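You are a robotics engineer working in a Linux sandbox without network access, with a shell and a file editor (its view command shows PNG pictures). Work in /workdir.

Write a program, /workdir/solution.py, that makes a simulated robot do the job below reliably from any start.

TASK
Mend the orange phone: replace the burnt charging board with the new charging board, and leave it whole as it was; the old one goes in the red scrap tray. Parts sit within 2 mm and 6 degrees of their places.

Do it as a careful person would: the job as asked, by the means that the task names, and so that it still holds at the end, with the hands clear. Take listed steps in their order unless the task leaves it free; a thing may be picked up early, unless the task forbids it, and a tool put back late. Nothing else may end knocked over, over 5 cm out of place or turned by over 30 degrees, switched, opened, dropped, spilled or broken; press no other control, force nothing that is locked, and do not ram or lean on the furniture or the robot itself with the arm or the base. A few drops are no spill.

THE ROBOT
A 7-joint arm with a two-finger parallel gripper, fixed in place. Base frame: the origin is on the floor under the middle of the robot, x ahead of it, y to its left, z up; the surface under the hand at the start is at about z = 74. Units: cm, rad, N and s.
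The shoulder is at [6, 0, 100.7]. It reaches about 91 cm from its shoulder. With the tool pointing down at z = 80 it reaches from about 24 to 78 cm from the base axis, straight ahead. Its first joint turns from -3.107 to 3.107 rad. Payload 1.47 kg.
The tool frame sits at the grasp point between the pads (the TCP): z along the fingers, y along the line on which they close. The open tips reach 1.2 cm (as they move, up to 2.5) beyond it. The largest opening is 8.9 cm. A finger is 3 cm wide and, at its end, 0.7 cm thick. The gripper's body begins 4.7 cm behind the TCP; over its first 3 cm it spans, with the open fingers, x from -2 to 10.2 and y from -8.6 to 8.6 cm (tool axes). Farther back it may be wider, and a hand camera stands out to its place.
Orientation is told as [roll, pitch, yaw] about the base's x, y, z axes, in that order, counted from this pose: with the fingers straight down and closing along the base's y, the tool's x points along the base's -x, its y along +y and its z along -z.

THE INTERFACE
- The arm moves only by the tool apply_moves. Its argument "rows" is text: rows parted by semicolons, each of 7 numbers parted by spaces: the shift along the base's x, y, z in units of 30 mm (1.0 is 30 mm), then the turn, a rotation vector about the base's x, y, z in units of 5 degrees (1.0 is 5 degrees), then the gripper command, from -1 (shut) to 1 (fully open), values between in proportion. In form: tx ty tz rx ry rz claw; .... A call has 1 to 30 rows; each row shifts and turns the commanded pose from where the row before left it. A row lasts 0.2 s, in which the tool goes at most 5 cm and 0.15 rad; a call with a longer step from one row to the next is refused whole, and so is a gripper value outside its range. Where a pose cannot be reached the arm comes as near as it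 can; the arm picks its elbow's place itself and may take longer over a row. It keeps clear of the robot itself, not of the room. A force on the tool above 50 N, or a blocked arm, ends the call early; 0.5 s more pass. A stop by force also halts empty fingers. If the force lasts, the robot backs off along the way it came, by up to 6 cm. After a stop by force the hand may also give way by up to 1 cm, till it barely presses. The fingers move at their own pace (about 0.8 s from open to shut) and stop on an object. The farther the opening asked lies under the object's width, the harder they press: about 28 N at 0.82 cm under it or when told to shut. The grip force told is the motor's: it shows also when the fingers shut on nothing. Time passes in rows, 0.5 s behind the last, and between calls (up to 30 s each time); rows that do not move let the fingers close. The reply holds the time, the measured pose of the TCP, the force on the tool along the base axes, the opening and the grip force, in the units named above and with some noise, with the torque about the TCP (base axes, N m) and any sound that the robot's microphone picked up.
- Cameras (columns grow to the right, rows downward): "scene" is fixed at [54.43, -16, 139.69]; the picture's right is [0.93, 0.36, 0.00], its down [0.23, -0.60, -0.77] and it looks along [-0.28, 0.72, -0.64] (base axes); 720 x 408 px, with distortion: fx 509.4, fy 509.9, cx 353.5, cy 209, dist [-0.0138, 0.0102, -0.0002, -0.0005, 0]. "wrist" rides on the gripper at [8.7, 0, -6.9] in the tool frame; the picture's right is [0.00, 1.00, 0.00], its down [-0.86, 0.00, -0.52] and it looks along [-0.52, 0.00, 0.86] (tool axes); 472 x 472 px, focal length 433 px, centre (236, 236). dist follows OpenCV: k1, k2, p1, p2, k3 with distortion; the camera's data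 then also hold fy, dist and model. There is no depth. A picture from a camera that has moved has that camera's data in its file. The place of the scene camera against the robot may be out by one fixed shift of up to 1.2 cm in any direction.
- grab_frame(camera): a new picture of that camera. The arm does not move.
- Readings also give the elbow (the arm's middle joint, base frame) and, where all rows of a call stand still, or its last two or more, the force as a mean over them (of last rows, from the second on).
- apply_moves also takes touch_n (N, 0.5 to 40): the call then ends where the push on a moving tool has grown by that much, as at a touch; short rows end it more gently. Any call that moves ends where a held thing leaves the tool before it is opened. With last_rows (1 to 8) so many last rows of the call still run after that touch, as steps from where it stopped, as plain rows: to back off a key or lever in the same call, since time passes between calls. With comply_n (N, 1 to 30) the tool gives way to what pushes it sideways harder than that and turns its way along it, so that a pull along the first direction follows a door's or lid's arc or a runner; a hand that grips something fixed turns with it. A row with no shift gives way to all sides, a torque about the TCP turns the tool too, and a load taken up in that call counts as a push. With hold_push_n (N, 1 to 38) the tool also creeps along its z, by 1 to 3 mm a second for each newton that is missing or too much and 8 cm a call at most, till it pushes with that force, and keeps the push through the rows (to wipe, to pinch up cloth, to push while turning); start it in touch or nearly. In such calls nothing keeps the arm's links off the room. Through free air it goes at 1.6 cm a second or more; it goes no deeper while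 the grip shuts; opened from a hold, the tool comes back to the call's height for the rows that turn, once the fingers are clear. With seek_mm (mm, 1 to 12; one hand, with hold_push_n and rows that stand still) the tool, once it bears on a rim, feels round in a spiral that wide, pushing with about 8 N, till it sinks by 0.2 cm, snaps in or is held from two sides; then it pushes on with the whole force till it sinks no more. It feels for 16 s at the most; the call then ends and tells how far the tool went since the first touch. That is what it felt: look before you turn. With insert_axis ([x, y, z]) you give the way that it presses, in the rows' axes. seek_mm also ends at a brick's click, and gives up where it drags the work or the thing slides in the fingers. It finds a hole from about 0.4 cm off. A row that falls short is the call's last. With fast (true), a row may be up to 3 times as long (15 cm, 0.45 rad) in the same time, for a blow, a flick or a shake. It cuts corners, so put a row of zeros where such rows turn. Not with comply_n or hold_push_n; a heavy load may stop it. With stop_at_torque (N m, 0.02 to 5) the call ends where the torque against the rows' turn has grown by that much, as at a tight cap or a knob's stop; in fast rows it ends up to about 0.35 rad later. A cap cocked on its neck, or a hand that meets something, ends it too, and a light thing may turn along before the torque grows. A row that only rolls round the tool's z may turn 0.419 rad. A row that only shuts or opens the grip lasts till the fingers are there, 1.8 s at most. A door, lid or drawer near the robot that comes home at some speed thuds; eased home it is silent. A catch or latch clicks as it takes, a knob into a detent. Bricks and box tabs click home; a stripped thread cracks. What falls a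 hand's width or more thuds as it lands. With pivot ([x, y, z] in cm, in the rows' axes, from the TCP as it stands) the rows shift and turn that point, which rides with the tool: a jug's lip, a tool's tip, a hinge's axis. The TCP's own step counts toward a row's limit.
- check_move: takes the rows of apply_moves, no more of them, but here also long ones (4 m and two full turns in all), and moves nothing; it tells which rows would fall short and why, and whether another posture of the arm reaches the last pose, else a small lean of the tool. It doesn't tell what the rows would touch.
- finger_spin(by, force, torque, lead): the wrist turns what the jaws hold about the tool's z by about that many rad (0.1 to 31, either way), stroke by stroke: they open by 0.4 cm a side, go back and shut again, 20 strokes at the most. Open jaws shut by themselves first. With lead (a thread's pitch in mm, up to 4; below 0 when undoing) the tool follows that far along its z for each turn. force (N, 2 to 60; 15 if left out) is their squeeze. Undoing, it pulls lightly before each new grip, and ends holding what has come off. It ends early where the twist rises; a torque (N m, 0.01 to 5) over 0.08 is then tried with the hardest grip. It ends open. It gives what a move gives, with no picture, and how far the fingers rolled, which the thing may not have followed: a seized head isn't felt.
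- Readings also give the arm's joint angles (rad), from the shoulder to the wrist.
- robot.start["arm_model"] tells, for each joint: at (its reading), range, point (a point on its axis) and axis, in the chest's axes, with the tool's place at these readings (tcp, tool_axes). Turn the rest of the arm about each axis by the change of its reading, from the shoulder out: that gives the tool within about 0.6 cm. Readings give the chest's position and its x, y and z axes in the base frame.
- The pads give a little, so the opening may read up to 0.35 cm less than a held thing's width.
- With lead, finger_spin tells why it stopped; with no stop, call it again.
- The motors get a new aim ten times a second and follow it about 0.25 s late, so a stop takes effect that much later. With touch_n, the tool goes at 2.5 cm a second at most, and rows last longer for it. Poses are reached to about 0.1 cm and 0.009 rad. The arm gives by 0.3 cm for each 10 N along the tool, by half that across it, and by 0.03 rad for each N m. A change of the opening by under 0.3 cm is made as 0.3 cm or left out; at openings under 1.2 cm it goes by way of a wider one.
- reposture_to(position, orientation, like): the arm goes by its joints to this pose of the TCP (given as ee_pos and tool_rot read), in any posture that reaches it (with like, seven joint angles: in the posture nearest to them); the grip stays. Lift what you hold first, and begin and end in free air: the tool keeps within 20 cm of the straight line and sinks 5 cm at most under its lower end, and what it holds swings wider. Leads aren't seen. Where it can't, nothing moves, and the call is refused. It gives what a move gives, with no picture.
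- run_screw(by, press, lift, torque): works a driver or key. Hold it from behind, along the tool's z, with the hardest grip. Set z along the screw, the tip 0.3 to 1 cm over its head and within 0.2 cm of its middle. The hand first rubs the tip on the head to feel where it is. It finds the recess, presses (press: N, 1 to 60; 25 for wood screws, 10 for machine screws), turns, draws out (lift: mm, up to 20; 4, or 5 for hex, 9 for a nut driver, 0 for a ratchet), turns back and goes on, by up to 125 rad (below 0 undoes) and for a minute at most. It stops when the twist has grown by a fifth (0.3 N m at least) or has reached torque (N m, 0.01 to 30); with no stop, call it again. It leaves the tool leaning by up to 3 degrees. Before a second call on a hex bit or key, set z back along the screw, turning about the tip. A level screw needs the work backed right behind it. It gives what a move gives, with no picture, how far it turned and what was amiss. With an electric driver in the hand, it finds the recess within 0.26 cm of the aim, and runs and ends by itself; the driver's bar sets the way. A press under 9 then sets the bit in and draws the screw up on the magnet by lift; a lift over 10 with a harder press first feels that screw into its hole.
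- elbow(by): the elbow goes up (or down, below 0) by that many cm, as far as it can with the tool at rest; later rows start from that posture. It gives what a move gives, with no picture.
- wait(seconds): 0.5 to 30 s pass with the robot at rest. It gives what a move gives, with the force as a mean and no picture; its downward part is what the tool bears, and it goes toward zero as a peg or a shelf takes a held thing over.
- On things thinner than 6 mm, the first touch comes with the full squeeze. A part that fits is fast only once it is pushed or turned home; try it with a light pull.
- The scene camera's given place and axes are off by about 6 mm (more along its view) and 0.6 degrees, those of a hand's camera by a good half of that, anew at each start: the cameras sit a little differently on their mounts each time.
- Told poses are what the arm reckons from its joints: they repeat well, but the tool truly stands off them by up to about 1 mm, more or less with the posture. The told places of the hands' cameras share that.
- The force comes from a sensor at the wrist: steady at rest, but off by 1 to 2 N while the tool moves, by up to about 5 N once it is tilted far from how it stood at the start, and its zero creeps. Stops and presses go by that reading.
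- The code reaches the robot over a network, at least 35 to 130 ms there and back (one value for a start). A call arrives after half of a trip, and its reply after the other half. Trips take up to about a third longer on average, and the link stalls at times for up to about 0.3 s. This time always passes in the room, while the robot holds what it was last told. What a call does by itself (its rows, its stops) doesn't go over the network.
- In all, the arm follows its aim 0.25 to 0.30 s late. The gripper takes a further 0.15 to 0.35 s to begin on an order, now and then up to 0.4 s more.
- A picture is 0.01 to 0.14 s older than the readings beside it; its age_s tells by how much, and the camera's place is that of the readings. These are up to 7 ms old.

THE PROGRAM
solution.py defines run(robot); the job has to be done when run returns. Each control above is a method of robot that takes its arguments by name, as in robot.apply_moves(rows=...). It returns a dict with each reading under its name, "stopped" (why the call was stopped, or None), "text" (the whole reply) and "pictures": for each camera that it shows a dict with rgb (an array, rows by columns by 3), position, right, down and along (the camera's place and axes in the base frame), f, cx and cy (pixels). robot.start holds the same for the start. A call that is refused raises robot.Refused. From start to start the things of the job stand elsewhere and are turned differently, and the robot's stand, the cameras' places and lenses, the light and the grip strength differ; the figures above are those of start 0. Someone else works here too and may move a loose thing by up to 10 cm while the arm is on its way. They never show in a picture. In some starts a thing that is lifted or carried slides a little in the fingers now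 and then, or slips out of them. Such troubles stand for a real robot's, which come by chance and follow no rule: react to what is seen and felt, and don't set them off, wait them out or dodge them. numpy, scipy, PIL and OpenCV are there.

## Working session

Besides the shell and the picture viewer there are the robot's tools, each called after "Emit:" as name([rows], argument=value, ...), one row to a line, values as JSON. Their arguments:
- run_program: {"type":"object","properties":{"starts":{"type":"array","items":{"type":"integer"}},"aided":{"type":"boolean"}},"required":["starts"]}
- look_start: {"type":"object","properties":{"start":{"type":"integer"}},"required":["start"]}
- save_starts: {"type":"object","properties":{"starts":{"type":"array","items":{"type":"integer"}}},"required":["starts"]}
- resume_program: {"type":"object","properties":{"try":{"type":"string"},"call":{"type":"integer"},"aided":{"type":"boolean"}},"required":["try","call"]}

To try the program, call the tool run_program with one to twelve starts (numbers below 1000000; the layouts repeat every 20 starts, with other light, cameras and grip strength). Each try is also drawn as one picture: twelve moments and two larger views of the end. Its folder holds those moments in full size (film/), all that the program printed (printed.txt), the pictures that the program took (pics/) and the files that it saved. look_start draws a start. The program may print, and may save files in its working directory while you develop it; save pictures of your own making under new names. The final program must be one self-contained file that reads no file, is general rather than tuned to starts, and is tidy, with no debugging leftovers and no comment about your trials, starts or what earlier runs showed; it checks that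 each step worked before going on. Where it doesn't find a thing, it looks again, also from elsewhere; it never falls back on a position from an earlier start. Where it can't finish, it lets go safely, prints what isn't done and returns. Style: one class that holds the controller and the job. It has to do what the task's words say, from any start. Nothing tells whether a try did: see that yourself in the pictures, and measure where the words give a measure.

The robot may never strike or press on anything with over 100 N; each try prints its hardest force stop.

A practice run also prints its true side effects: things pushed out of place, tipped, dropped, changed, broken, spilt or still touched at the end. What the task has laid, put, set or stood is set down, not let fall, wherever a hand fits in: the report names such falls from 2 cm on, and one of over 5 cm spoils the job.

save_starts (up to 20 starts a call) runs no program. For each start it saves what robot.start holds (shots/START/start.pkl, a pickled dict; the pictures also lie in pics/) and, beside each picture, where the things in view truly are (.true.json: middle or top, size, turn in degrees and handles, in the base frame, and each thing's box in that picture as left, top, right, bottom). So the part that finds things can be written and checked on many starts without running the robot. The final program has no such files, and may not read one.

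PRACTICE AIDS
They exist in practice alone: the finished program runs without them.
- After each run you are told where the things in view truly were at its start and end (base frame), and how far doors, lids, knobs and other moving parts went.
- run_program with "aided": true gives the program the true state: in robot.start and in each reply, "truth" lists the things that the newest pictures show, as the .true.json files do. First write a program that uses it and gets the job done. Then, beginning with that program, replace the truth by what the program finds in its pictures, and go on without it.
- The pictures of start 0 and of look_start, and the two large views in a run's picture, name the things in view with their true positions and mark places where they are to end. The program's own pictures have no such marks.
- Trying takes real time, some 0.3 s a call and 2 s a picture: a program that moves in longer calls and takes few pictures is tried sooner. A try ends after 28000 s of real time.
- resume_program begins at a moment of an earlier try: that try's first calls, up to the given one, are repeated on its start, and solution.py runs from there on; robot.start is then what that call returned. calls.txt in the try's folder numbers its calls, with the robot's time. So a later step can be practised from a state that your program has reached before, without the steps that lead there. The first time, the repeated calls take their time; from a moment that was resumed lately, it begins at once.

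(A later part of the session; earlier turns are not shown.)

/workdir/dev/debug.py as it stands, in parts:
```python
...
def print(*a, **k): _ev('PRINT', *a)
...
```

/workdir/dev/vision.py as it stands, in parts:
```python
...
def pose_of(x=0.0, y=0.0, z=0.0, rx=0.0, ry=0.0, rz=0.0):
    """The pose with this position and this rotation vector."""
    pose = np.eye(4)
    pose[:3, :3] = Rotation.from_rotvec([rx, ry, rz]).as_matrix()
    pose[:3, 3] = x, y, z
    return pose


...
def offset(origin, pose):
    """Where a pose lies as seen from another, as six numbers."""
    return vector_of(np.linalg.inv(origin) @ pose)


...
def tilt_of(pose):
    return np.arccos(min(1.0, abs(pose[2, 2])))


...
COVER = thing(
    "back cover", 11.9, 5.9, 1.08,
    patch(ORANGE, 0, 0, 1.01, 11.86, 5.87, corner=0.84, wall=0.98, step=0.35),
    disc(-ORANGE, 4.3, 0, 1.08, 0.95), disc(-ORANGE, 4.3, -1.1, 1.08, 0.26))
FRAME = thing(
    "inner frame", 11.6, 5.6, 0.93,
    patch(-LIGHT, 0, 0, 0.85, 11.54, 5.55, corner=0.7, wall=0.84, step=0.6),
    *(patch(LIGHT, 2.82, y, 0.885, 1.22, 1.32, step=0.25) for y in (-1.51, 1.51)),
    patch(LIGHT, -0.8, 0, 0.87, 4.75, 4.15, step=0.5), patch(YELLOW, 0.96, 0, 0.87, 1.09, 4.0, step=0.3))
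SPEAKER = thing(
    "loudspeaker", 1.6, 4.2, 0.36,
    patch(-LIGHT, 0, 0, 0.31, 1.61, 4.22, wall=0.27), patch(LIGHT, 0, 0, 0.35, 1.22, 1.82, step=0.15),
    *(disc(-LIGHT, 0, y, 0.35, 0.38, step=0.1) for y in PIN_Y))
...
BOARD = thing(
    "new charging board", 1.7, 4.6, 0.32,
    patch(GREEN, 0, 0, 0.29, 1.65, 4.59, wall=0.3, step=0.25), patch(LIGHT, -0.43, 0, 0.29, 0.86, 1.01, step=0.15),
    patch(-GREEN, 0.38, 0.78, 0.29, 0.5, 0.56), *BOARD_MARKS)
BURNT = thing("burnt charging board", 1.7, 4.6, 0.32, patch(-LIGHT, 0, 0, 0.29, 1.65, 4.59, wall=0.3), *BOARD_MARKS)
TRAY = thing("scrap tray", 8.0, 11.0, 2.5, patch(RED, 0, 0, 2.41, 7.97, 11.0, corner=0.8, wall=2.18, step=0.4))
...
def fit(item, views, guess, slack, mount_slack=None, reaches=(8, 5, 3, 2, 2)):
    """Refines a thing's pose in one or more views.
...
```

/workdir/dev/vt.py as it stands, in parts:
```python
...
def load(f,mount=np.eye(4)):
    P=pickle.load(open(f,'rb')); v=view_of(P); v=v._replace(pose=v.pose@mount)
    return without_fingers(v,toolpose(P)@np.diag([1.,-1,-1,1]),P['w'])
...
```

```bash
cd /workdir && grep -v 'travel<\|PIC\|TRUE\|fit measure' runs/020_start14/log.txt | cut -c1-190 | sed -n '1,150p'
```

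```text
14 t23 feel_height<measure_jig<survey [33.89, 39.17, 80.69] tip 78.25 F [-0.2, 0.1, 0.2] w 3.48 ff 0.0 q7 0.2  
15 t25 feel_height<measure_jig<survey [33.92, 39.21, 80.03] tip 77.59 F [-0.1, -0.1, 0.7] w 3.48 ff 0.2 q7 0.2  TOUCH
   LOCATED back cover rel [-0.02  0.    2.55] [33.91 39.50 76.51] yaw 44.8 tilt 0.0 err [ 0.01 -0.1  -0.05] dyaw -0.2 true tilt 0
24 t35 descend<straddle<pick<take_out [33.9, 39.38, 81.0] tip 79.29 F [-0.2, 0.0, 0.2] w 7.48 ff 0.1 q7 0.2  
25 t38 descend<straddle<pick<take_out [33.91, 39.38, 80.1] tip 78.39 F [-0.2, 0.4, 0.5] w 7.48 ff 0.0 q7 0.2  
26 t39 descend<straddle<pick<take_out [33.94, 39.4, 79.65] tip 77.94 F [-0.2, 0.1, 0.2] w 7.48 ff 0.1 q7 0.2  
27 t41 descend<straddle<pick<take_out [33.84, 39.38, 78.74] tip 77.03 F [0.0, -0.1, 0.3] w 7.48 ff 0.1 q7 0.2  
31 t46 set_fingers<pick<take_out [33.85, 39.52, 78.78] tip 76.68 F [-1.2, 1.1, 0.7] w 5.96 ff 24.8 q7 0.2  
32 t48 lift<pick<take_out [33.87, 39.45, 80.65] tip 78.55 F [-0.1, 0.2, 0.0] w 5.96 ff 24.7 q7 0.2 pop 
34 t53 descend<set_down<take_out [24.89, 46.8, 76.59] tip 74.49 F [-0.2, 0.2, 0.1] w 5.96 ff 24.2 q7 0.4  
35 t55 descend<set_down<take_out [24.9, 46.86, 76.24] tip 74.14 F [0.1, -0.1, 0.8] w 5.96 ff 24.7 q7 0.4  TOUCH
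36 t56 set_fingers<release<let_go<set_down<take_out [24.9, 46.86, 76.24] tip 74.53 F [0.2, 0.1, 0.2] w 7.48 ff 0.1 q7 0.4  
37 t58 withdraw<release<let_go<set_down<take_out [24.84, 46.8, 81.94] tip 80.23 F [-0.3, 0.2, 0.1] w 7.48 ff 0.1 q7 0.4  
   LOCATED back cover rel [-1.23 11.52  0.  ] [24.96 46.84 73.96] yaw 44.8 tilt 0.0 err [-0.04 -0.06 -0.  ] dyaw -0.2 true tilt 0
   LOCATED inner frame rel [0.02 0.03 2.55] [33.93 39.55 76.51] yaw 44.8 tilt 0.0 err [ 0.03 -0.05 -0.03] dyaw -0.2 true tilt 0
49 t72 descend<straddle<pick<take_out [33.99, 39.52, 80.9] tip 79.04 F [-0.4, 0.1, 0.1] w 6.96 ff 0.0 q7 0.2  
50 t74 descend<straddle<pick<take_out [33.95, 39.53, 79.92] tip 78.06 F [0.0, 0.3, 0.3] w 6.96 ff 0.1 q7 0.2  
52 t79 descend<straddle<pick<take_out [33.95, 39.51, 78.87] tip 77.01 F [-0.1, 0.2, 0.3] w 6.96 ff 0.0 q7 0.2  
54 t81 set_fingers<pick<take_out [33.91, 39.58, 78.87] tip 76.70 F [-1.5, 1.8, 0.9] w 5.6 ff 23.6 q7 0.2  
55 t83 lift<pick<take_out [33.95, 39.53, 80.81] tip 78.64 F [-0.2, -0.1, -0.8] w 5.6 ff 23.7 q7 0.2 pop 
57 t89 descend<set_down<take_out [15.85, 37.12, 76.75] tip 74.58 F [-0.2, 0.0, -0.3] w 5.6 ff 23.1 q7 0.6  
58 t91 descend<set_down<take_out [15.84, 37.15, 76.38] tip 74.21 F [-0.1, 0.0, 0.2] w 5.6 ff 23.4 q7 0.6  TOUCH
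59 t92 set_fingers<release<let_go<set_down<take_out [15.84, 37.15, 76.38] tip 74.53 F [0.0, -0.1, -0.1] w 7.0 ff 0.1 q7 0.6  
60 t94 withdraw<release<let_go<set_down<take_out [15.82, 37.11, 81.96] tip 80.11 F [-0.3, 0.3, 0.3] w 7.0 ff 0.1 q7 0.5  
   LOCATED inner frame rel [-14.55  10.97   0.  ] [15.87 37.09 73.96] yaw 44.7 tilt 0.0 err [-0.03 -0.11 -0.08] dyaw -0.3 true tilt 0
      rival burnt charging board 0.28
      rival new charging board 0.20
   LOCATED loudspeaker rel [-4.51 -0.03  3.24] [30.74 36.33 77.20] yaw 48.3 tilt 7.3 err [ 0.03 -0.05  0.17] dyaw 3.3 true tilt 0
72 t110 descend<straddle<pick<take_out [30.75, 36.4, 81.33] tip 78.83 F [-0.3, 0.3, 0.2] w 2.56 ff 0.1 q7 -1.4  
73 t112 descend<straddle<pick<take_out [30.78, 36.41, 80.49] tip 77.99 F [-0.1, 0.0, 0.1] w 2.56 ff 0.0 q7 -1.4  
74 t114 descend<straddle<pick<take_out [30.79, 36.43, 79.65] tip 77.15 F [-0.1, 0.3, 0.1] w 2.56 ff 0.0 q7 -1.4  
75 t116 set_fingers<pick<take_out [30.8, 36.36, 79.8] tip 77.32 F [-0.1, -1.3, 3.4] w 0.68 ff 0.0 q7 -1.4  
76 t118 set_fingers<release<pick<take_out [30.77, 36.36, 79.64] tip 77.15 F [-0.7, -0.5, 1.8] w 2.6 ff 0.1 q7 -1.4  
77 t119 withdraw<release<pick<take_out [30.82, 36.4, 82.06] tip 79.56 F [-0.4, 0.2, -0.1] w 2.56 ff 0.1 q7 -1.4  
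      rival burnt charging board 0.39
      rival new charging board 0.19
   LOCATED loudspeaker rel [-4.53  0.04  2.97] [30.68 36.36 76.93] yaw 44.8 tilt 0.0 err [-0.02 -0.04 -0.09] dyaw -0.2 true tilt 0
84 t127 descend<straddle<pick<take_out [30.68, 36.36, 80.74] tip 78.50 F [-0.1, 0.3, 0.2] w 5.2 ff 0.0 q7 0.2  
85 t130 descend<straddle<pick<take_out [30.66, 36.34, 79.75] tip 77.51 F [-0.2, 0.1, 0.4] w 5.2 ff 0.1 q7 0.2  
86 t132 descend<straddle<pick<take_out [30.67, 36.36, 79.17] tip 76.93 F [0.1, 0.0, -0.2] w 5.2 ff 0.0 q7 0.2  
87 t133 set_fingers<pick<take_out [30.7, 36.42, 79.36] tip 76.98 F [-0.4, -0.4, 3.5] w 4.2 ff 23.4 q7 0.2  
88 t135 lift<pick<take_out [30.62, 36.36, 80.78] tip 78.40 F [-0.3, 0.2, 0.0] w 4.2 ff 22.7 q7 0.2  
90 t140 descend<set_down<take_out [25.77, 31.45, 76.72] tip 74.34 F [-0.1, 0.1, 0.2] w 4.2 ff 23.1 q7 0.2  
91 t142 descend<set_down<take_out [25.74, 31.45, 76.39] tip 74.01 F [-0.4, 0.3, 0.7] w 4.2 ff 23.3 q7 0.2  TOUCH
92 t143 set_fingers<release<let_go<set_down<take_out [25.74, 31.45, 76.39] tip 74.15 F [-0.4, 0.4, 0.3] w 5.2 ff 0.1 q7 0.2  
93 t145 withdraw<release<let_go<set_down<take_out [25.75, 31.43, 81.96] tip 79.72 F [-0.8, -0.1, -0.3] w 5.2 ff 0.0 q7 0.2  
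      rival burnt charging board 0.34
      rival new charging board 0.19
   LOCATED loudspeaker rel [-1.151e+01 -1.000e-02  1.200e-01] [25.76 31.42 74.08] yaw 44.3 tilt 0.0 err [-0.04  0.02  0.06] dyaw -0.7 true tilt 0
   search scrap tray: [17.98 61.75 73.95] yaw -132.2 tilt 0.5 q 1.00 shown 1.00
   search scrap tray: [26.15 46.65 74.22] yaw 136.5 tilt 4.5 q 0.77 shown 0.47
   search scrap tray: [20.11 61.89 73.95] yaw 137.5 tilt 2.5 q 0.40 shown 1.00
   LOCATED scrap tray rel [ 4.41 27.18  0.  ] [17.96 61.94 73.96] yaw -132.4 tilt 0.0 err [-0.04  0.04  0.01] dyaw -0.4 true tilt 0
      rival loudspeaker 0.39
      rival new charging board 0.41
   LOCATED burnt charging board rel [-4.5   0.05  2.81] [30.69 36.39 76.77] yaw 44.1 tilt 4.4 err [-0.01 -0.03  0.13] dyaw -0.9 true tilt 0
111 t171 descend<straddle<pick<scrap [30.82, 36.35, 80.76] tip 78.56 F [-0.3, -0.2, 0.2] w 5.4 ff 0.0 q7 0.3  
112 t173 descend<straddle<pick<scrap [30.83, 36.34, 79.84] tip 77.64 F [-0.4, -0.1, 0.6] w 5.4 ff 0.1 q7 0.3  
113 t176 descend<straddle<pick<scrap [30.82, 36.33, 79.13] tip 76.93 F [-0.4, 0.1, 0.2] w 5.4 ff 0.0 q7 0.3  
115 t178 set_fingers<pick<scrap [31.0, 36.22, 79.33] tip 76.93 F [1.1, -4.6, 7.5] w 3.96 ff 18.4 q7 0.3  
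116 t180 set_fingers<release<pick<scrap [31.0, 36.22, 79.32] tip 77.12 F [-0.6, 0.2, 0.4] w 5.44 ff 0.1 q7 0.3  
117 t181 withdraw<release<pick<scrap [30.8, 36.27, 82.09] tip 79.89 F [-0.1, 0.0, 0.3] w 5.44 ff 0.2 q7 0.2  
      rival loudspeaker 0.38
      rival new charging board 0.36
   LOCATED burnt charging board rel [-4.45  0.07  2.87] [30.71 36.44 76.82] yaw 43.3 tilt 6.9 err [0.   0.02 0.18] dyaw -0.7 true tilt 0
124 t190 descend<straddle<pick<scrap [30.83, 36.34, 80.78] tip 78.58 F [-0.4, 0.1, 0.3] w 5.4 ff 0.0 q7 0.3  
125 t192 descend<straddle<pick<scrap [30.85, 36.36, 79.83] tip 77.63 F [0.1, -0.1, 0.1] w 5.4 ff 0.0 q7 0.3  
126 t194 descend<straddle<pick<scrap [30.86, 36.38, 79.13] tip 76.93 F [-0.5, -0.1, 0.5] w 5.4 ff 0.1 q7 0.3  
128 t197 set_fingers<pick<scrap [30.95, 36.18, 79.32] tip 76.92 F [-0.2, -5.5, 8.2] w 3.96 ff 19.5 q7 0.3  
129 t198 set_fingers<release<pick<scrap [30.95, 36.18, 79.31] tip 77.11 F [-0.4, 0.3, 0.4] w 5.44 ff 0.1 q7 0.3  
130 t200 withdraw<release<pick<scrap [30.77, 36.33, 82.11] tip 79.91 F [-0.7, -0.2, 0.3] w 5.44 ff 0.0 q7 0.3  
      rival loudspeaker 0.35
      rival new charging board 0.44
   LOCATED burnt charging board rel [-4.53  0.06  2.82] [30.67 36.38 76.77] yaw 42.4 tilt 3.9 err [-0.04 -0.03  0.13] dyaw -1.6 true tilt 0
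137 t209 descend<straddle<pick<scrap [30.75, 36.28, 80.53] tip 78.33 F [-0.4, 0.2, 0.4] w 5.4 ff 0.1 q7 0.3  
138 t212 descend<straddle<pick<scrap [30.66, 36.29, 79.66] tip 77.46 F [-0.3, 0.0, 0.0] w 5.4 ff 0.0 q7 0.3  
139 t214 descend<straddle<pick<scrap [30.68, 36.32, 78.96] tip 76.76 F [-0.2, 0.2, 0.1] w 5.4 ff 0.0 q7 0.3  
140 t216 set_fingers<pick<scrap [30.81, 36.41, 79.47] tip 77.05 F [-0.5, -0.2, 1.5] w 3.72 ff 0.2 q7 0.3  stopped in row 1: the held thing left the tool; the commanded pose is now the measur
EVENT 140 STOP set_fingers<pick<scrap None [30.81, 36.41, 79.47] stopped in row 1: the held thing left th
141 t217 set_fingers<release<pick<scrap [30.82, 36.41, 79.46] tip 77.26 F [-0.1, 0.1, -0.1] w 5.4 ff 0.1 q7 0.3  
142 t218 withdraw<release<pick<scrap [30.79, 36.36, 82.65] tip 80.45 F [-0.4, 0.1, 0.1] w 5.4 ff 0.0 q7 0.3  
      rival loudspeaker 0.33
      rival new charging board 0.45
   LOCATED burnt charging board rel [-4.53  0.02  2.83] [30.69 36.35 76.79] yaw 42.7 tilt 3.7 err [-0.01 -0.06  0.15] dyaw -1.3 true tilt 0
149 t227 descend<straddle<pick<scrap [30.87, 36.4, 81.05] tip 78.85 F [-0.2, 0.3, 0.2] w 5.4 ff 0.0 q7 0.3  
150 t230 descend<straddle<pick<scrap [30.88, 36.41, 80.12] tip 77.92 F [-0.5, -0.2, 0.3] w 5.4 ff 0.0 q7 0.3  
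154 t235 descend<straddle<pick<scrap [30.76, 36.28, 78.92] tip 76.72 F [-0.4, 0.1, 0.2] w 5.4 ff 0.1 q7 0.3  
155 t236 set_fingers<pick<scrap [30.73, 36.33, 79.02] tip 76.69 F [-2.1, 0.9, 2.8] w 4.6 ff 22.5 q7 0.3  
156 t238 lift<pick<scrap [30.75, 36.24, 80.83] tip 78.50 F [0.0, 0.1, 0.1] w 4.6 ff 22.8 q7 0.3  
158 t247 descend<set_down<scrap [17.98, 62.03, 77.13] tip 74.80 F [-0.1, -0.1, 0.5] w 4.6 ff 22.5 q7 -2.2  
159 t249 descend<set_down<scrap [17.98, 62.1, 76.75] tip 74.42 F [-0.1, 0.1, 0.9] w 4.6 ff 23.0 q7 -2.2  TOUCH
160 t251 set_fingers<release<let_go<set_down<scrap [18.0, 61.98, 76.78] tip 74.58 F [-0.2, 0.5, 0.2] w 5.4 ff 0.1 q7 -2.2  
161 t252 withdraw<release<let_go<set_down<scrap [18.03, 61.99, 82.0] tip 79.80 F [0.1, -0.2, 0.6] w 5.4 ff 0.1 q7 -2.2  
   LOCATED scrap tray rel [ 4.38 27.2   0.  ] [17.93 61.94 73.96] yaw -132.7 tilt 0.0 err [-0.07  0.04  0.01] dyaw -0.7 true tilt 0
      rival loudspeaker 0.33
      rival new charging board 0.66
   LOCATED burnt charging board rel [ 4.47 27.17  0.45] [18.01 61.98 74.41] yaw -132.2 tilt 5.8 err [ 0.02 -0.01 -0.04] dyaw -0.2 true tilt 0
   search new charging board: [43.33 30.64 75.08] yaw 147.1 tilt 1.5 q 0.96 shown 1.00
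   search new charging board: [43.92 30.23 74.09] yaw -3.6 tilt 2.7 q 0.30 shown 1.00
   search new charging board: [43.71 28.43 74.22] yaw -114.2 tilt 0.8 q 0.30 shown 1.00
      rival loudspeaker 0.14
      rival burnt charging board 0.36
   LOCATED new charging board rel [  0.56 -12.82   1.26] [43.34 30.79 75.22] yaw 147.9 tilt 0.0 err [ 0.04 -0.01  0.08] dyaw 0.9 true tilt 0
177 t278 descend<straddle<pick<put_on_pins [43.51, 30.84, 78.87] tip 76.67 F [-0.3, 0.4, 0.3] w 5.4 ff 0.0 q7 -1.6  
178 t280 descend<straddle<pick<put_on_pins [43.42, 30.84, 77.94] tip 75.74 F [-0.1, 0.1, 0.1] w 5.4 ff 0.0 q7 -1.6  
180 t283 descend<straddle<pick<put_on_pins [43.48, 30.83, 77.53] tip 75.33 F [-0.2, 0.6, 0.4] w 5.4 ff 0.0 q7 -1.6  
182 t286 set_fingers<pick<put_on_pins [43.4, 30.82, 77.49] tip 75.16 F [0.2, 0.1, 0.3] w 4.6 ff 23.0 q7 -1.6  
183 t289 lift<pick<put_on_pins [43.38, 30.82, 80.69] tip 78.36 F [-0.2, 0.3, 0.0] w 4.6 ff 22.5 q7 -1.6  
   fit check_grip<line_up<put_on_pins new charging board: [30.80 36.26 78.26] yaw 44.1 tilt 0.7 q 0.74 shown 0.88 
   fit check_grip<line_up<put_on_pins new charging board: [30.80 36.26 78.26] yaw 44.1 tilt 0.7 q 0.74 shown 0.88 
   fit check_grip<line_up<put_on_pins new charging board: [30.85 36.32 78.35] yaw 44.3 tilt 0.2 q 0.66 shown 0.88 
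187 t295 descend<line_up<put_on_pins [30.64, 36.24, 79.87] tip 77.54 F [-0.1, 0.4, -0.1] w 4.6 ff 22.9 q7 0.3  
190 t300 descend<put_on_pins [30.58, 36.24, 79.06] tip 76.73 F [0.1, 0.3, 0.4] w 4.6 ff 22.1 q7 0.3  TOUCH
191 t301 set_fingers<release<let_go<put_on_pins [30.56, 36.22, 79.06] tip 76.86 F [-0.5, 0.4, -0.1] w 5.4 ff 0.0 q7 0.3  
192 t302 withdraw<release<let_go<put_on_pins [30.53, 36.23, 81.92] tip 79.72 F [-0.4, 0.3, 0.1] w 5.4 ff 0.0 q7 0.3  
      rival loudspeaker 0.31
      rival burnt charging board 0.73
   LOCATED new charging board rel [-4.57  0.01  2.78] [30.67 36.31 76.74] yaw 44.6 tilt 0.0 err [-0.03  0.01  0.1 ] dyaw -1.4 true tilt 0
      rival burnt charging board 0.35
      rival new charging board 0.20
   LOCATED loudspeaker rel [-1.152e+01 -1.000e-02  0.000e+00] [25.74 31.41 73.96] yaw 44.3 tilt 0.0 err [-0.06  0.01 -0.06] dyaw -0.7 true tilt 0
202 t316 descend<straddle<pick<put_on_pins [25.7, 31.39, 77.71] tip 75.47 F [-0.2, 0.2, 0.2] w 5.2 ff 0.0 q7 0.3  
203 t318 descend<straddle<pick<put_on_pins [25.74, 31.42, 76.83] tip 74.59 F [-0.1, 0.5, 0.2] w 5.2 ff 0.0 q7 0.4  
204 t321 descend<straddle<pick<put_on_pins [25.72, 31.42, 76.23] tip 73.99 F [-0.3, 0.4, 0.6] w 5.2 ff 0.0 q7 0.4  TOUCH
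207 t324 set_fingers<pick<put_on_pins [25.75, 31.43, 76.38] tip 74.00 F [-0.3, 0.3, 1.4] w 4.2 ff 23.0 q7 0.4  
208 t327 lift<pick<put_on_pins [25.76, 31.38, 80.8] tip 78.42 F [-0.4, 0.4, 0.4] w 4.2 ff 23.0 q7 0.2  
   fit check_grip<line_up<put_on_pins loudspeaker: [30.61 36.14 78.39] yaw 45.0 tilt 0.1 q 0.95 shown 0.84 
   fit check_grip<line_up<put_on_pins loudspeaker: [30.61 36.14 78.38] yaw 45.0 tilt 0.1 q 0.95 shown 0.84 
   fit check_grip<line_up<put_on_pins loudspeaker: [30.63 36.16 78.41] yaw 45.0 tilt 0.1 q 0.95 shown 0.84 
212 t332 descend<line_up<put_on_pins [30.7, 36.29, 79.99] tip 77.61 F [-0.2, 0.4, 0.4] w 4.2 ff 22.4 q7 0.4  
215 t336 descend<put_on_pins [30.72, 36.36, 79.36] tip 76.98 F [-0.6, 0.4, 0.6] w 4.2 ff 23.1 q7 0.4  TOUCH
216 t338 set_fingers<release<let_go<put_on_pins [30.71, 36.35, 79.36] tip 77.12 F [-0.4, 0.3, 0.0] w 5.2 ff 0.1 q7 0.4  
217 t339 withdraw<release<let_go<put_on_pins [30.72, 36.33, 82.01] tip 79.77 F [-0.1, 0.3, -0.2] w 5.2 ff 0.0 q7 0.3  
      rival burnt charging board 0.26
      rival new charging board 0.22
   LOCATED loudspeaker rel [-4.45 -0.03  3.25] [30.79 36.36 77.21] yaw 48.7 tilt 7.5 err [0.07 0.08 0.19] dyaw 3.7 true tilt 0
225 t350 descend<straddle<pick<put_on_pins [30.85, 36.36, 81.38] tip 78.89 F [-0.2, 0.3, 0.2] w 2.64 ff 0.0 q7 -1.3  
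226 t352 descend<straddle<pick<put_on_pins [30.84, 36.41, 80.41] tip 77.92 F [0.0, 0.0, -0.1] w 2.64 ff 0.0 q7 -1.2  
227 t355 descend<straddle<pick<put_on_pins [30.78, 36.37, 79.53] tip 77.04 F [-0.2, 0.2, 0.1] w 2.6 ff 0.1 q7 -1.2  
229 t357 set_fingers<pick<put_on_pins [30.84, 36.44, 79.78] tip 77.30 F [-1.2, -0.1, 4.5] w 0.64 ff 0.2 q7 -1.2  
230 t359 set_fingers<release<pick<put_on_pins [30.84, 36.42, 79.78] tip 77.29 F [-0.1, 0.4, 0.0] w 2.64 ff 0.1 q7 -1.2  
231 t360 withdraw<release<pick<put_on_pins [30.8, 36.36, 82.01] tip 79.52 F [-0.2, 0.5, -0.1] w 2.64 ff 0.1 q7 -1.3  
      rival burnt charging board 0.34
      rival new charging board 0.22
   LOCATED loudspeaker rel [-4.48  0.02  3.16] [30.73 36.38 77.12] yaw 44.4 tilt 0.0 err [ 0.03 -0.02  0.1 ] dyaw -0.6 true tilt 0
238 t368 descend<straddle<pick<put_on_pins [30.67, 36.34, 80.92] tip 78.68 F [-0.1, 0.6, -0.1] w 5.2 ff 0.0 q7 0.4  
239 t371 descend<straddle<pick<put_on_pins [30.7, 36.33, 79.96] tip 77.72 F [-0.4, 0.5, 0.0] w 5.2 ff 0.1 q7 0.4  
240 t373 descend<straddle<pick<put_on_pins [30.69, 36.33, 79.38] tip 77.14 F [-0.4, 0.4, -0.1] w 5.2 ff 0.0 q7 0.4  
241 t374 set_fingers<pick<put_on_pins [30.69, 36.34, 79.4] tip 77.02 F [-0.4, 0.6, 0.0] w 4.2 ff 23.0 q7 0.4  
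242 t375 lift<pick<put_on_pins [30.7, 36.3, 80.79] tip 78.41 F [-0.4, 0.3, 0.0] w 4.2 ff 22.8 q7 0.4  
```

```bash
cd /workdir && cat > dev/ds.py <<'E'
"""groups of measuring views from logs"""
from vt import *
import re, vision
ITEMS={t.name:t for t in (COVER,FRAME,SPEAKER,BOARD,BURNT,TRAY)}
def groups(pattern):
    for r in sorted(glob.glob(pattern)):
        pics=[]; name=None
        for l in open(r+'/log.txt'):
            m=re.match(r'(\d+) PIC (\w+)',l)
            if m and m.group(2)=='measure': pics.append(f'{r}/p{int(m.group(1)):03d}.pkl'); continue
            m=re.match(r'\s+fit measure\S* (.*?): \[',l)
            if m and pics:
                if len(pics)>=2: yield ITEMS[m.group(1)],pics[-2:]
                pics=[]
def true_of(P,item):
    for t in P['truth'] or []:
        if item.name in t['name'] and 'centre' in t: return t
def views_of(files):
    Ps=[pickle.load(open(f,'rb')) for f in files]
    return Ps,[load(f,P['mount']) for f,P in zip(files,Ps)]
if __name__=='__main__':
    for item,files in groups(sys.argv[1]):
        Ps,V=views_of(files); t=true_of(Ps[-1],item)
        if not t: continue
        z=t['foot_top_z'][0]; jig=Ps[0]['jig']; tab=Ps[0]['table']
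        fl=min([0,.4,.8,1.1,2.55,2.65,2.97],key=lambda h:abs(74+h+item.height/2-t['centre'][2]))
        g=pose_of(*t['centre'][:2],tab+fl,rz=np.radians(t['yaw']+90))
        F=fit(item,V,g,(1,1,0.02,0,0,.2),reaches=(12,8,5,3,2,2)); Z=fit(item,V,F.pose,(1,1,1,0,0,.2),reaches=(3,2,2)); L=fit(item,V,g,(1,1,1,.3,.3,.2),reaches=(12,8,5,3,2,2)); L2=fit(item,V,F.pose,(1,1,1,.3,.3,.2),reaches=(3,2,2))
        print(files[0][5:],item.name[:8],fl,'flat q %.2f'%F.quality,offset(g,F.pose)[:2].round(2),'| z %.2f q %.2f'%(Z.pose[2,3]-g[2,3],Z.quality),'| loose z %.2f t %.1f q %.2f'%(L.pose[2,3]-g[2,3],np.degrees(tilt_of(L.pose)),L.quality),'| from flat z %.2f t %.1f q %.2f'%(L2.pose[2,3]-g[2,3],np.degrees(tilt_of(L2.pose)),L2.quality))
E
python3 dev/ds.py 'runs/020_*'; grep 'fit measure_jig' runs/020_*/log.txt
```

```text
020_start14/p020.pkl back cov 2.55 flat q 0.95 [-0.06 -0.07] | z -0.04 q 0.95 | loose z -0.04 t 0.1 q 0.95 | from flat z -0.04 t 0.0 q 0.95
020_start14/p039.pkl back cov 0 flat q 0.80 [-0.04 -0.02] | z 0.00 q 0.77 | loose z 0.03 t 0.8 q 0.85 | from flat z 0.01 t 0.5 q 0.80
020_start14/p045.pkl inner fr 2.55 flat q 0.65 [-0.01 -0.06] | z 0.10 q 0.78 | loose z 0.11 t 0.9 q 0.81 | from flat z 0.12 t 0.9 q 0.80
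020_start14/p062.pkl inner fr 0 flat q 0.81 [-0.11 -0.07] | z 0.04 q 0.84 | loose z 0.04 t 0.2 q 0.86 | from flat z 0.04 t 0.2 q 0.85
020_start14/p068.pkl loudspea 2.97 flat q 0.71 [-0.14 -0.07] | z 0.09 q 0.68 | loose z 0.08 t 5.3 q 0.78 | from flat z 0.08 t 5.2 q 0.78
020_start14/p080.pkl loudspea 2.97 flat q 0.53 [-0.06 -0.03] | z 0.08 q 0.56 | loose z 0.08 t 0.2 q 0.57 | from flat z 0.08 t 0.1 q 0.56
020_start14/p095.pkl loudspea 0 flat q 0.84 [-0.07  0.02] | z 0.12 q 0.93 | loose z 0.12 t 1.6 q 0.96 | from flat z 0.13 t 1.6 q 0.96
020_start14/p101.pkl scrap tr 0 flat q 0.59 [0.02 0.06] | z 0.02 q 0.60 | loose z 0.03 t 0.7 q 0.65 | from flat z 0.03 t 0.7 q 0.65
020_start14/p105.pkl burnt ch 2.65 flat q 0.56 [-0.09 -0.07] | z 0.19 q 0.77 | loose z 0.16 t 4.4 q 0.82 | from flat z 0.16 t 4.4 q 0.81
020_start14/p120.pkl burnt ch 2.65 flat q 0.49 [-0.05 -0.07] | z 0.24 q 0.67 | loose z 0.21 t 7.0 q 0.79 | from flat z 0.21 t 7.0 q 0.79
020_start14/p133.pkl burnt ch 2.65 flat q 0.57 [-0.12 -0.05] | z 0.18 q 0.74 | loose z 0.17 t 3.1 q 0.78 | from flat z 0.17 t 3.6 q 0.79
020_start14/p145.pkl burnt ch 2.65 flat q 0.58 [-0.12 -0.1 ] | z 0.19 q 0.75 | loose z 0.18 t 3.7 q 0.80 | from flat z 0.18 t 3.6 q 0.80
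020_start14/p163.pkl scrap tr 0 flat q 0.70 [-0.01  0.1 ] | z -0.03 q 0.69 | loose z 0.02 t 1.3 q 0.73 | from flat z 0.00 t 0.8 q 0.71
020_start14/p167.pkl burnt ch 0.4 flat q 0.65 [-0.05  0.04] | z 0.08 q 0.69 | loose z 0.05 t 5.6 q 0.69 | from flat z 0.05 t 5.6 q 0.69
020_start14/p173.pkl new char 1.1 flat q 0.55 [-0.1   0.07] | z 0.15 q 0.64 | loose z 0.16 t 1.5 q 0.62 | from flat z 0.17 t 1.5 q 0.62
020_start14/p194.pkl new char 2.65 flat q 0.73 [-0.07  0.  ] | z 0.12 q 0.77 | loose z 0.13 t 1.7 q 0.79 | from flat z 0.13 t 1.7 q 0.78
020_start14/p198.pkl loudspea 0 flat q 0.89 [-0.08  0.03] | z 0.10 q 0.91 | loose z 0.10 t 1.6 q 0.97 | from flat z 0.10 t 1.5 q 0.97
020_start14/p219.pkl loudspea 2.97 flat q 0.59 [-0.04 -0.02] | z 0.08 q 0.64 | loose z 0.28 t 7.5 q 0.64 | from flat z 0.09 t 2.6 q 0.66
020_start14/p234.pkl loudspea 2.97 flat q 0.53 [-0.08 -0.05] | z 0.19 q 0.64 | loose z 0.19 t 1.6 q 0.63 | from flat z 0.19 t 1.6 q 0.65
020_start14/p277.pkl loudspea 2.97 flat q 0.56 [-0.1  -0.08] | z 0.12 q 0.70 | loose z 0.11 t 3.1 q 0.71 | from flat z 0.11 t 3.2 q 0.72
020_start14/p281.pkl inner fr 0 flat q 0.88 [-0.14 -0.07] | z 0.05 q 0.88 | loose z 0.05 t 0.3 q 0.88 | from flat z 0.05 t 0.3 q 0.88
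020_start14/p306.pkl inner fr 0 flat q 0.83 [-0.05 -0.06] | z 0.09 q 0.86 | loose z 0.11 t 0.6 q 0.87 | from flat z 0.11 t 0.6 q 0.87
020_start14/p339.pkl inner fr 2.55 flat q 0.88 [-0.07 -0.05] | z 0.07 q 0.87 | loose z 0.07 t 0.4 q 0.87 | from flat z 0.07 t 0.4 q 0.87
020_start14/p347.pkl back cov 0 flat q 0.87 [-0.02 -0.05] | z -0.08 q 0.94 | loose z -0.08 t 0.5 q 0.95 | from flat z -0.08 t 0.5 q 0.95
020_start14/p379.pkl back cov 2.55 flat q 0.95 [-0.02 -0.06] | z 0.02 q 0.95 | loose z 0.03 t 0.1 q 0.95 | from flat z 0.03 t 0.1 q 0.95
020_start6/p019.pkl back cov 2.55 flat q 0.96 [0.04 0.02] | z -0.00 q 0.96 | loose z -0.01 t 0.3 q 0.96 | from flat z -0.01 t 0.3 q 0.96
020_start6/p035.pkl back cov 0 flat q 0.92 [0.02 0.07] | z -0.01 q 0.91 | loose z -0.01 t 0.1 q 0.92 | from flat z -0.01 t 0.0 q 0.91
020_start6/p041.pkl inner fr 2.55 flat q 0.88 [-0.02  0.01] | z 0.03 q 0.88 | loose z 0.03 t 0.2 q 0.88 | from flat z 0.03 t 0.2 q 0.88
020_start6/p057.pkl inner fr 0 flat q 0.92 [-0.05  0.01] | z 0.03 q 0.92 | loose z 0.03 t 0.3 q 0.91 | from flat z 0.03 t 0.3 q 0.91
020_start6/p063.pkl loudspea 2.97 flat q 0.64 [-0.01  0.04] | z 0.07 q 0.62 | loose z 0.07 t 4.2 q 0.68 | from flat z 0.07 t 4.2 q 0.68
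020_start6/p079.pkl loudspea 0 flat q 0.99 [-0.02  0.03] | z 0.04 q 1.00 | loose z 0.04 t 1.5 q 1.00 | from flat z 0.04 t 1.5 q 1.00
020_start6/p085.pkl scrap tr 0 flat q 0.86 [0.06 0.12] | z 0.05 q 0.87 | loose z 0.04 t 0.3 q 0.85 | from flat z 0.04 t 0.3 q 0.85
020_start6/p089.pkl burnt ch 2.65 flat q 0.74 [0.   0.05] | z 0.06 q 0.73 | loose z 0.05 t 1.7 q 0.76 | from flat z 0.05 t 1.7 q 0.76
020_start6/p107.pkl scrap tr 0 flat q 0.90 [0.04 0.1 ] | z 0.04 q 0.90 | loose z 0.04 t 0.4 q 0.91 | from flat z 0.04 t 0.4 q 0.91
020_start6/p111.pkl burnt ch 0.4 flat q 0.56 [-0.05 -0.01] | z 0.12 q 0.71 | loose z 0.10 t 4.6 q 0.71 | from flat z 0.10 t 4.6 q 0.71
020_start6/p117.pkl new char 1.1 flat q 0.86 [-0.03 -0.06] | z 0.04 q 0.87 | loose z 0.04 t 0.5 q 0.86 | from flat z 0.04 t 0.5 q 0.86
020_start6/p135.pkl new char 1.1 flat q 0.75 [-0.04 -0.07] | z 0.10 q 0.84 | loose z 0.11 t 0.9 q 0.84 | from flat z 0.10 t 0.8 q 0.84
020_start6/p162.pkl new char 2.65 flat q 0.78 [-0.04  0.02] | z 0.07 q 0.77 | loose z 0.08 t 1.2 q 0.80 | from flat z 0.08 t 1.2 q 0.80
020_start6/p166.pkl loudspea 0 flat q 0.99 [-0.02  0.01] | z 0.02 q 0.99 | loose z 0.03 t 1.2 q 0.99 | from flat z 0.03 t 1.2 q 0.99
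020_start6/p195.pkl loudspea 2.97 flat q 0.66 [0.04 0.04] | z 0.03 q 0.66 | loose z 0.04 t 1.5 q 0.66 | from flat z 0.04 t 1.5 q 0.66
020_start6/p199.pkl inner fr 0 flat q 0.88 [-0.06  0.01] | z 0.05 q 0.87 | loose z 0.05 t 0.3 q 0.88 | from flat z 0.05 t 0.3 q 0.88
020_start6/p226.pkl inner fr 2.55 flat q 0.89 [-0.02  0.03] | z 0.04 q 0.88 | loose z 0.04 t 0.4 q 0.87 | from flat z 0.04 t 0.4 q 0.87
020_start6/p234.pkl back cov 0 flat q 0.92 [0.01 0.09] | z 0.00 q 0.92 | loose z 0.00 t 0.1 q 0.91 | from flat z 0.00 t 0.1 q 0.91
020_start6/p264.pkl back cov 2.55 flat q 0.99 [0.06 0.05] | z 0.02 q 0.99 | loose z 0.01 t 0.4 q 0.99 | from flat z 0.01 t 0.4 q 0.99
runs/020_start14/log.txt:   fit measure_jig<survey phone in its jig: [33.93 39.52 73.96] yaw 44.7 tilt 0.0 q 0.90 shown 0.92 [-0.0886  0.0019 -0.2718 -0.0019 -0.0012 -0.0021]
runs/020_start6/log.txt:   fit measure_jig<survey phone in its jig: [47.02 9.04 73.98] yaw -0.0 tilt 0.0 q 0.93 shown 0.93 [-0.0752 -0.1576 -0.02   -0.0021  0.0046  0.0047]
```

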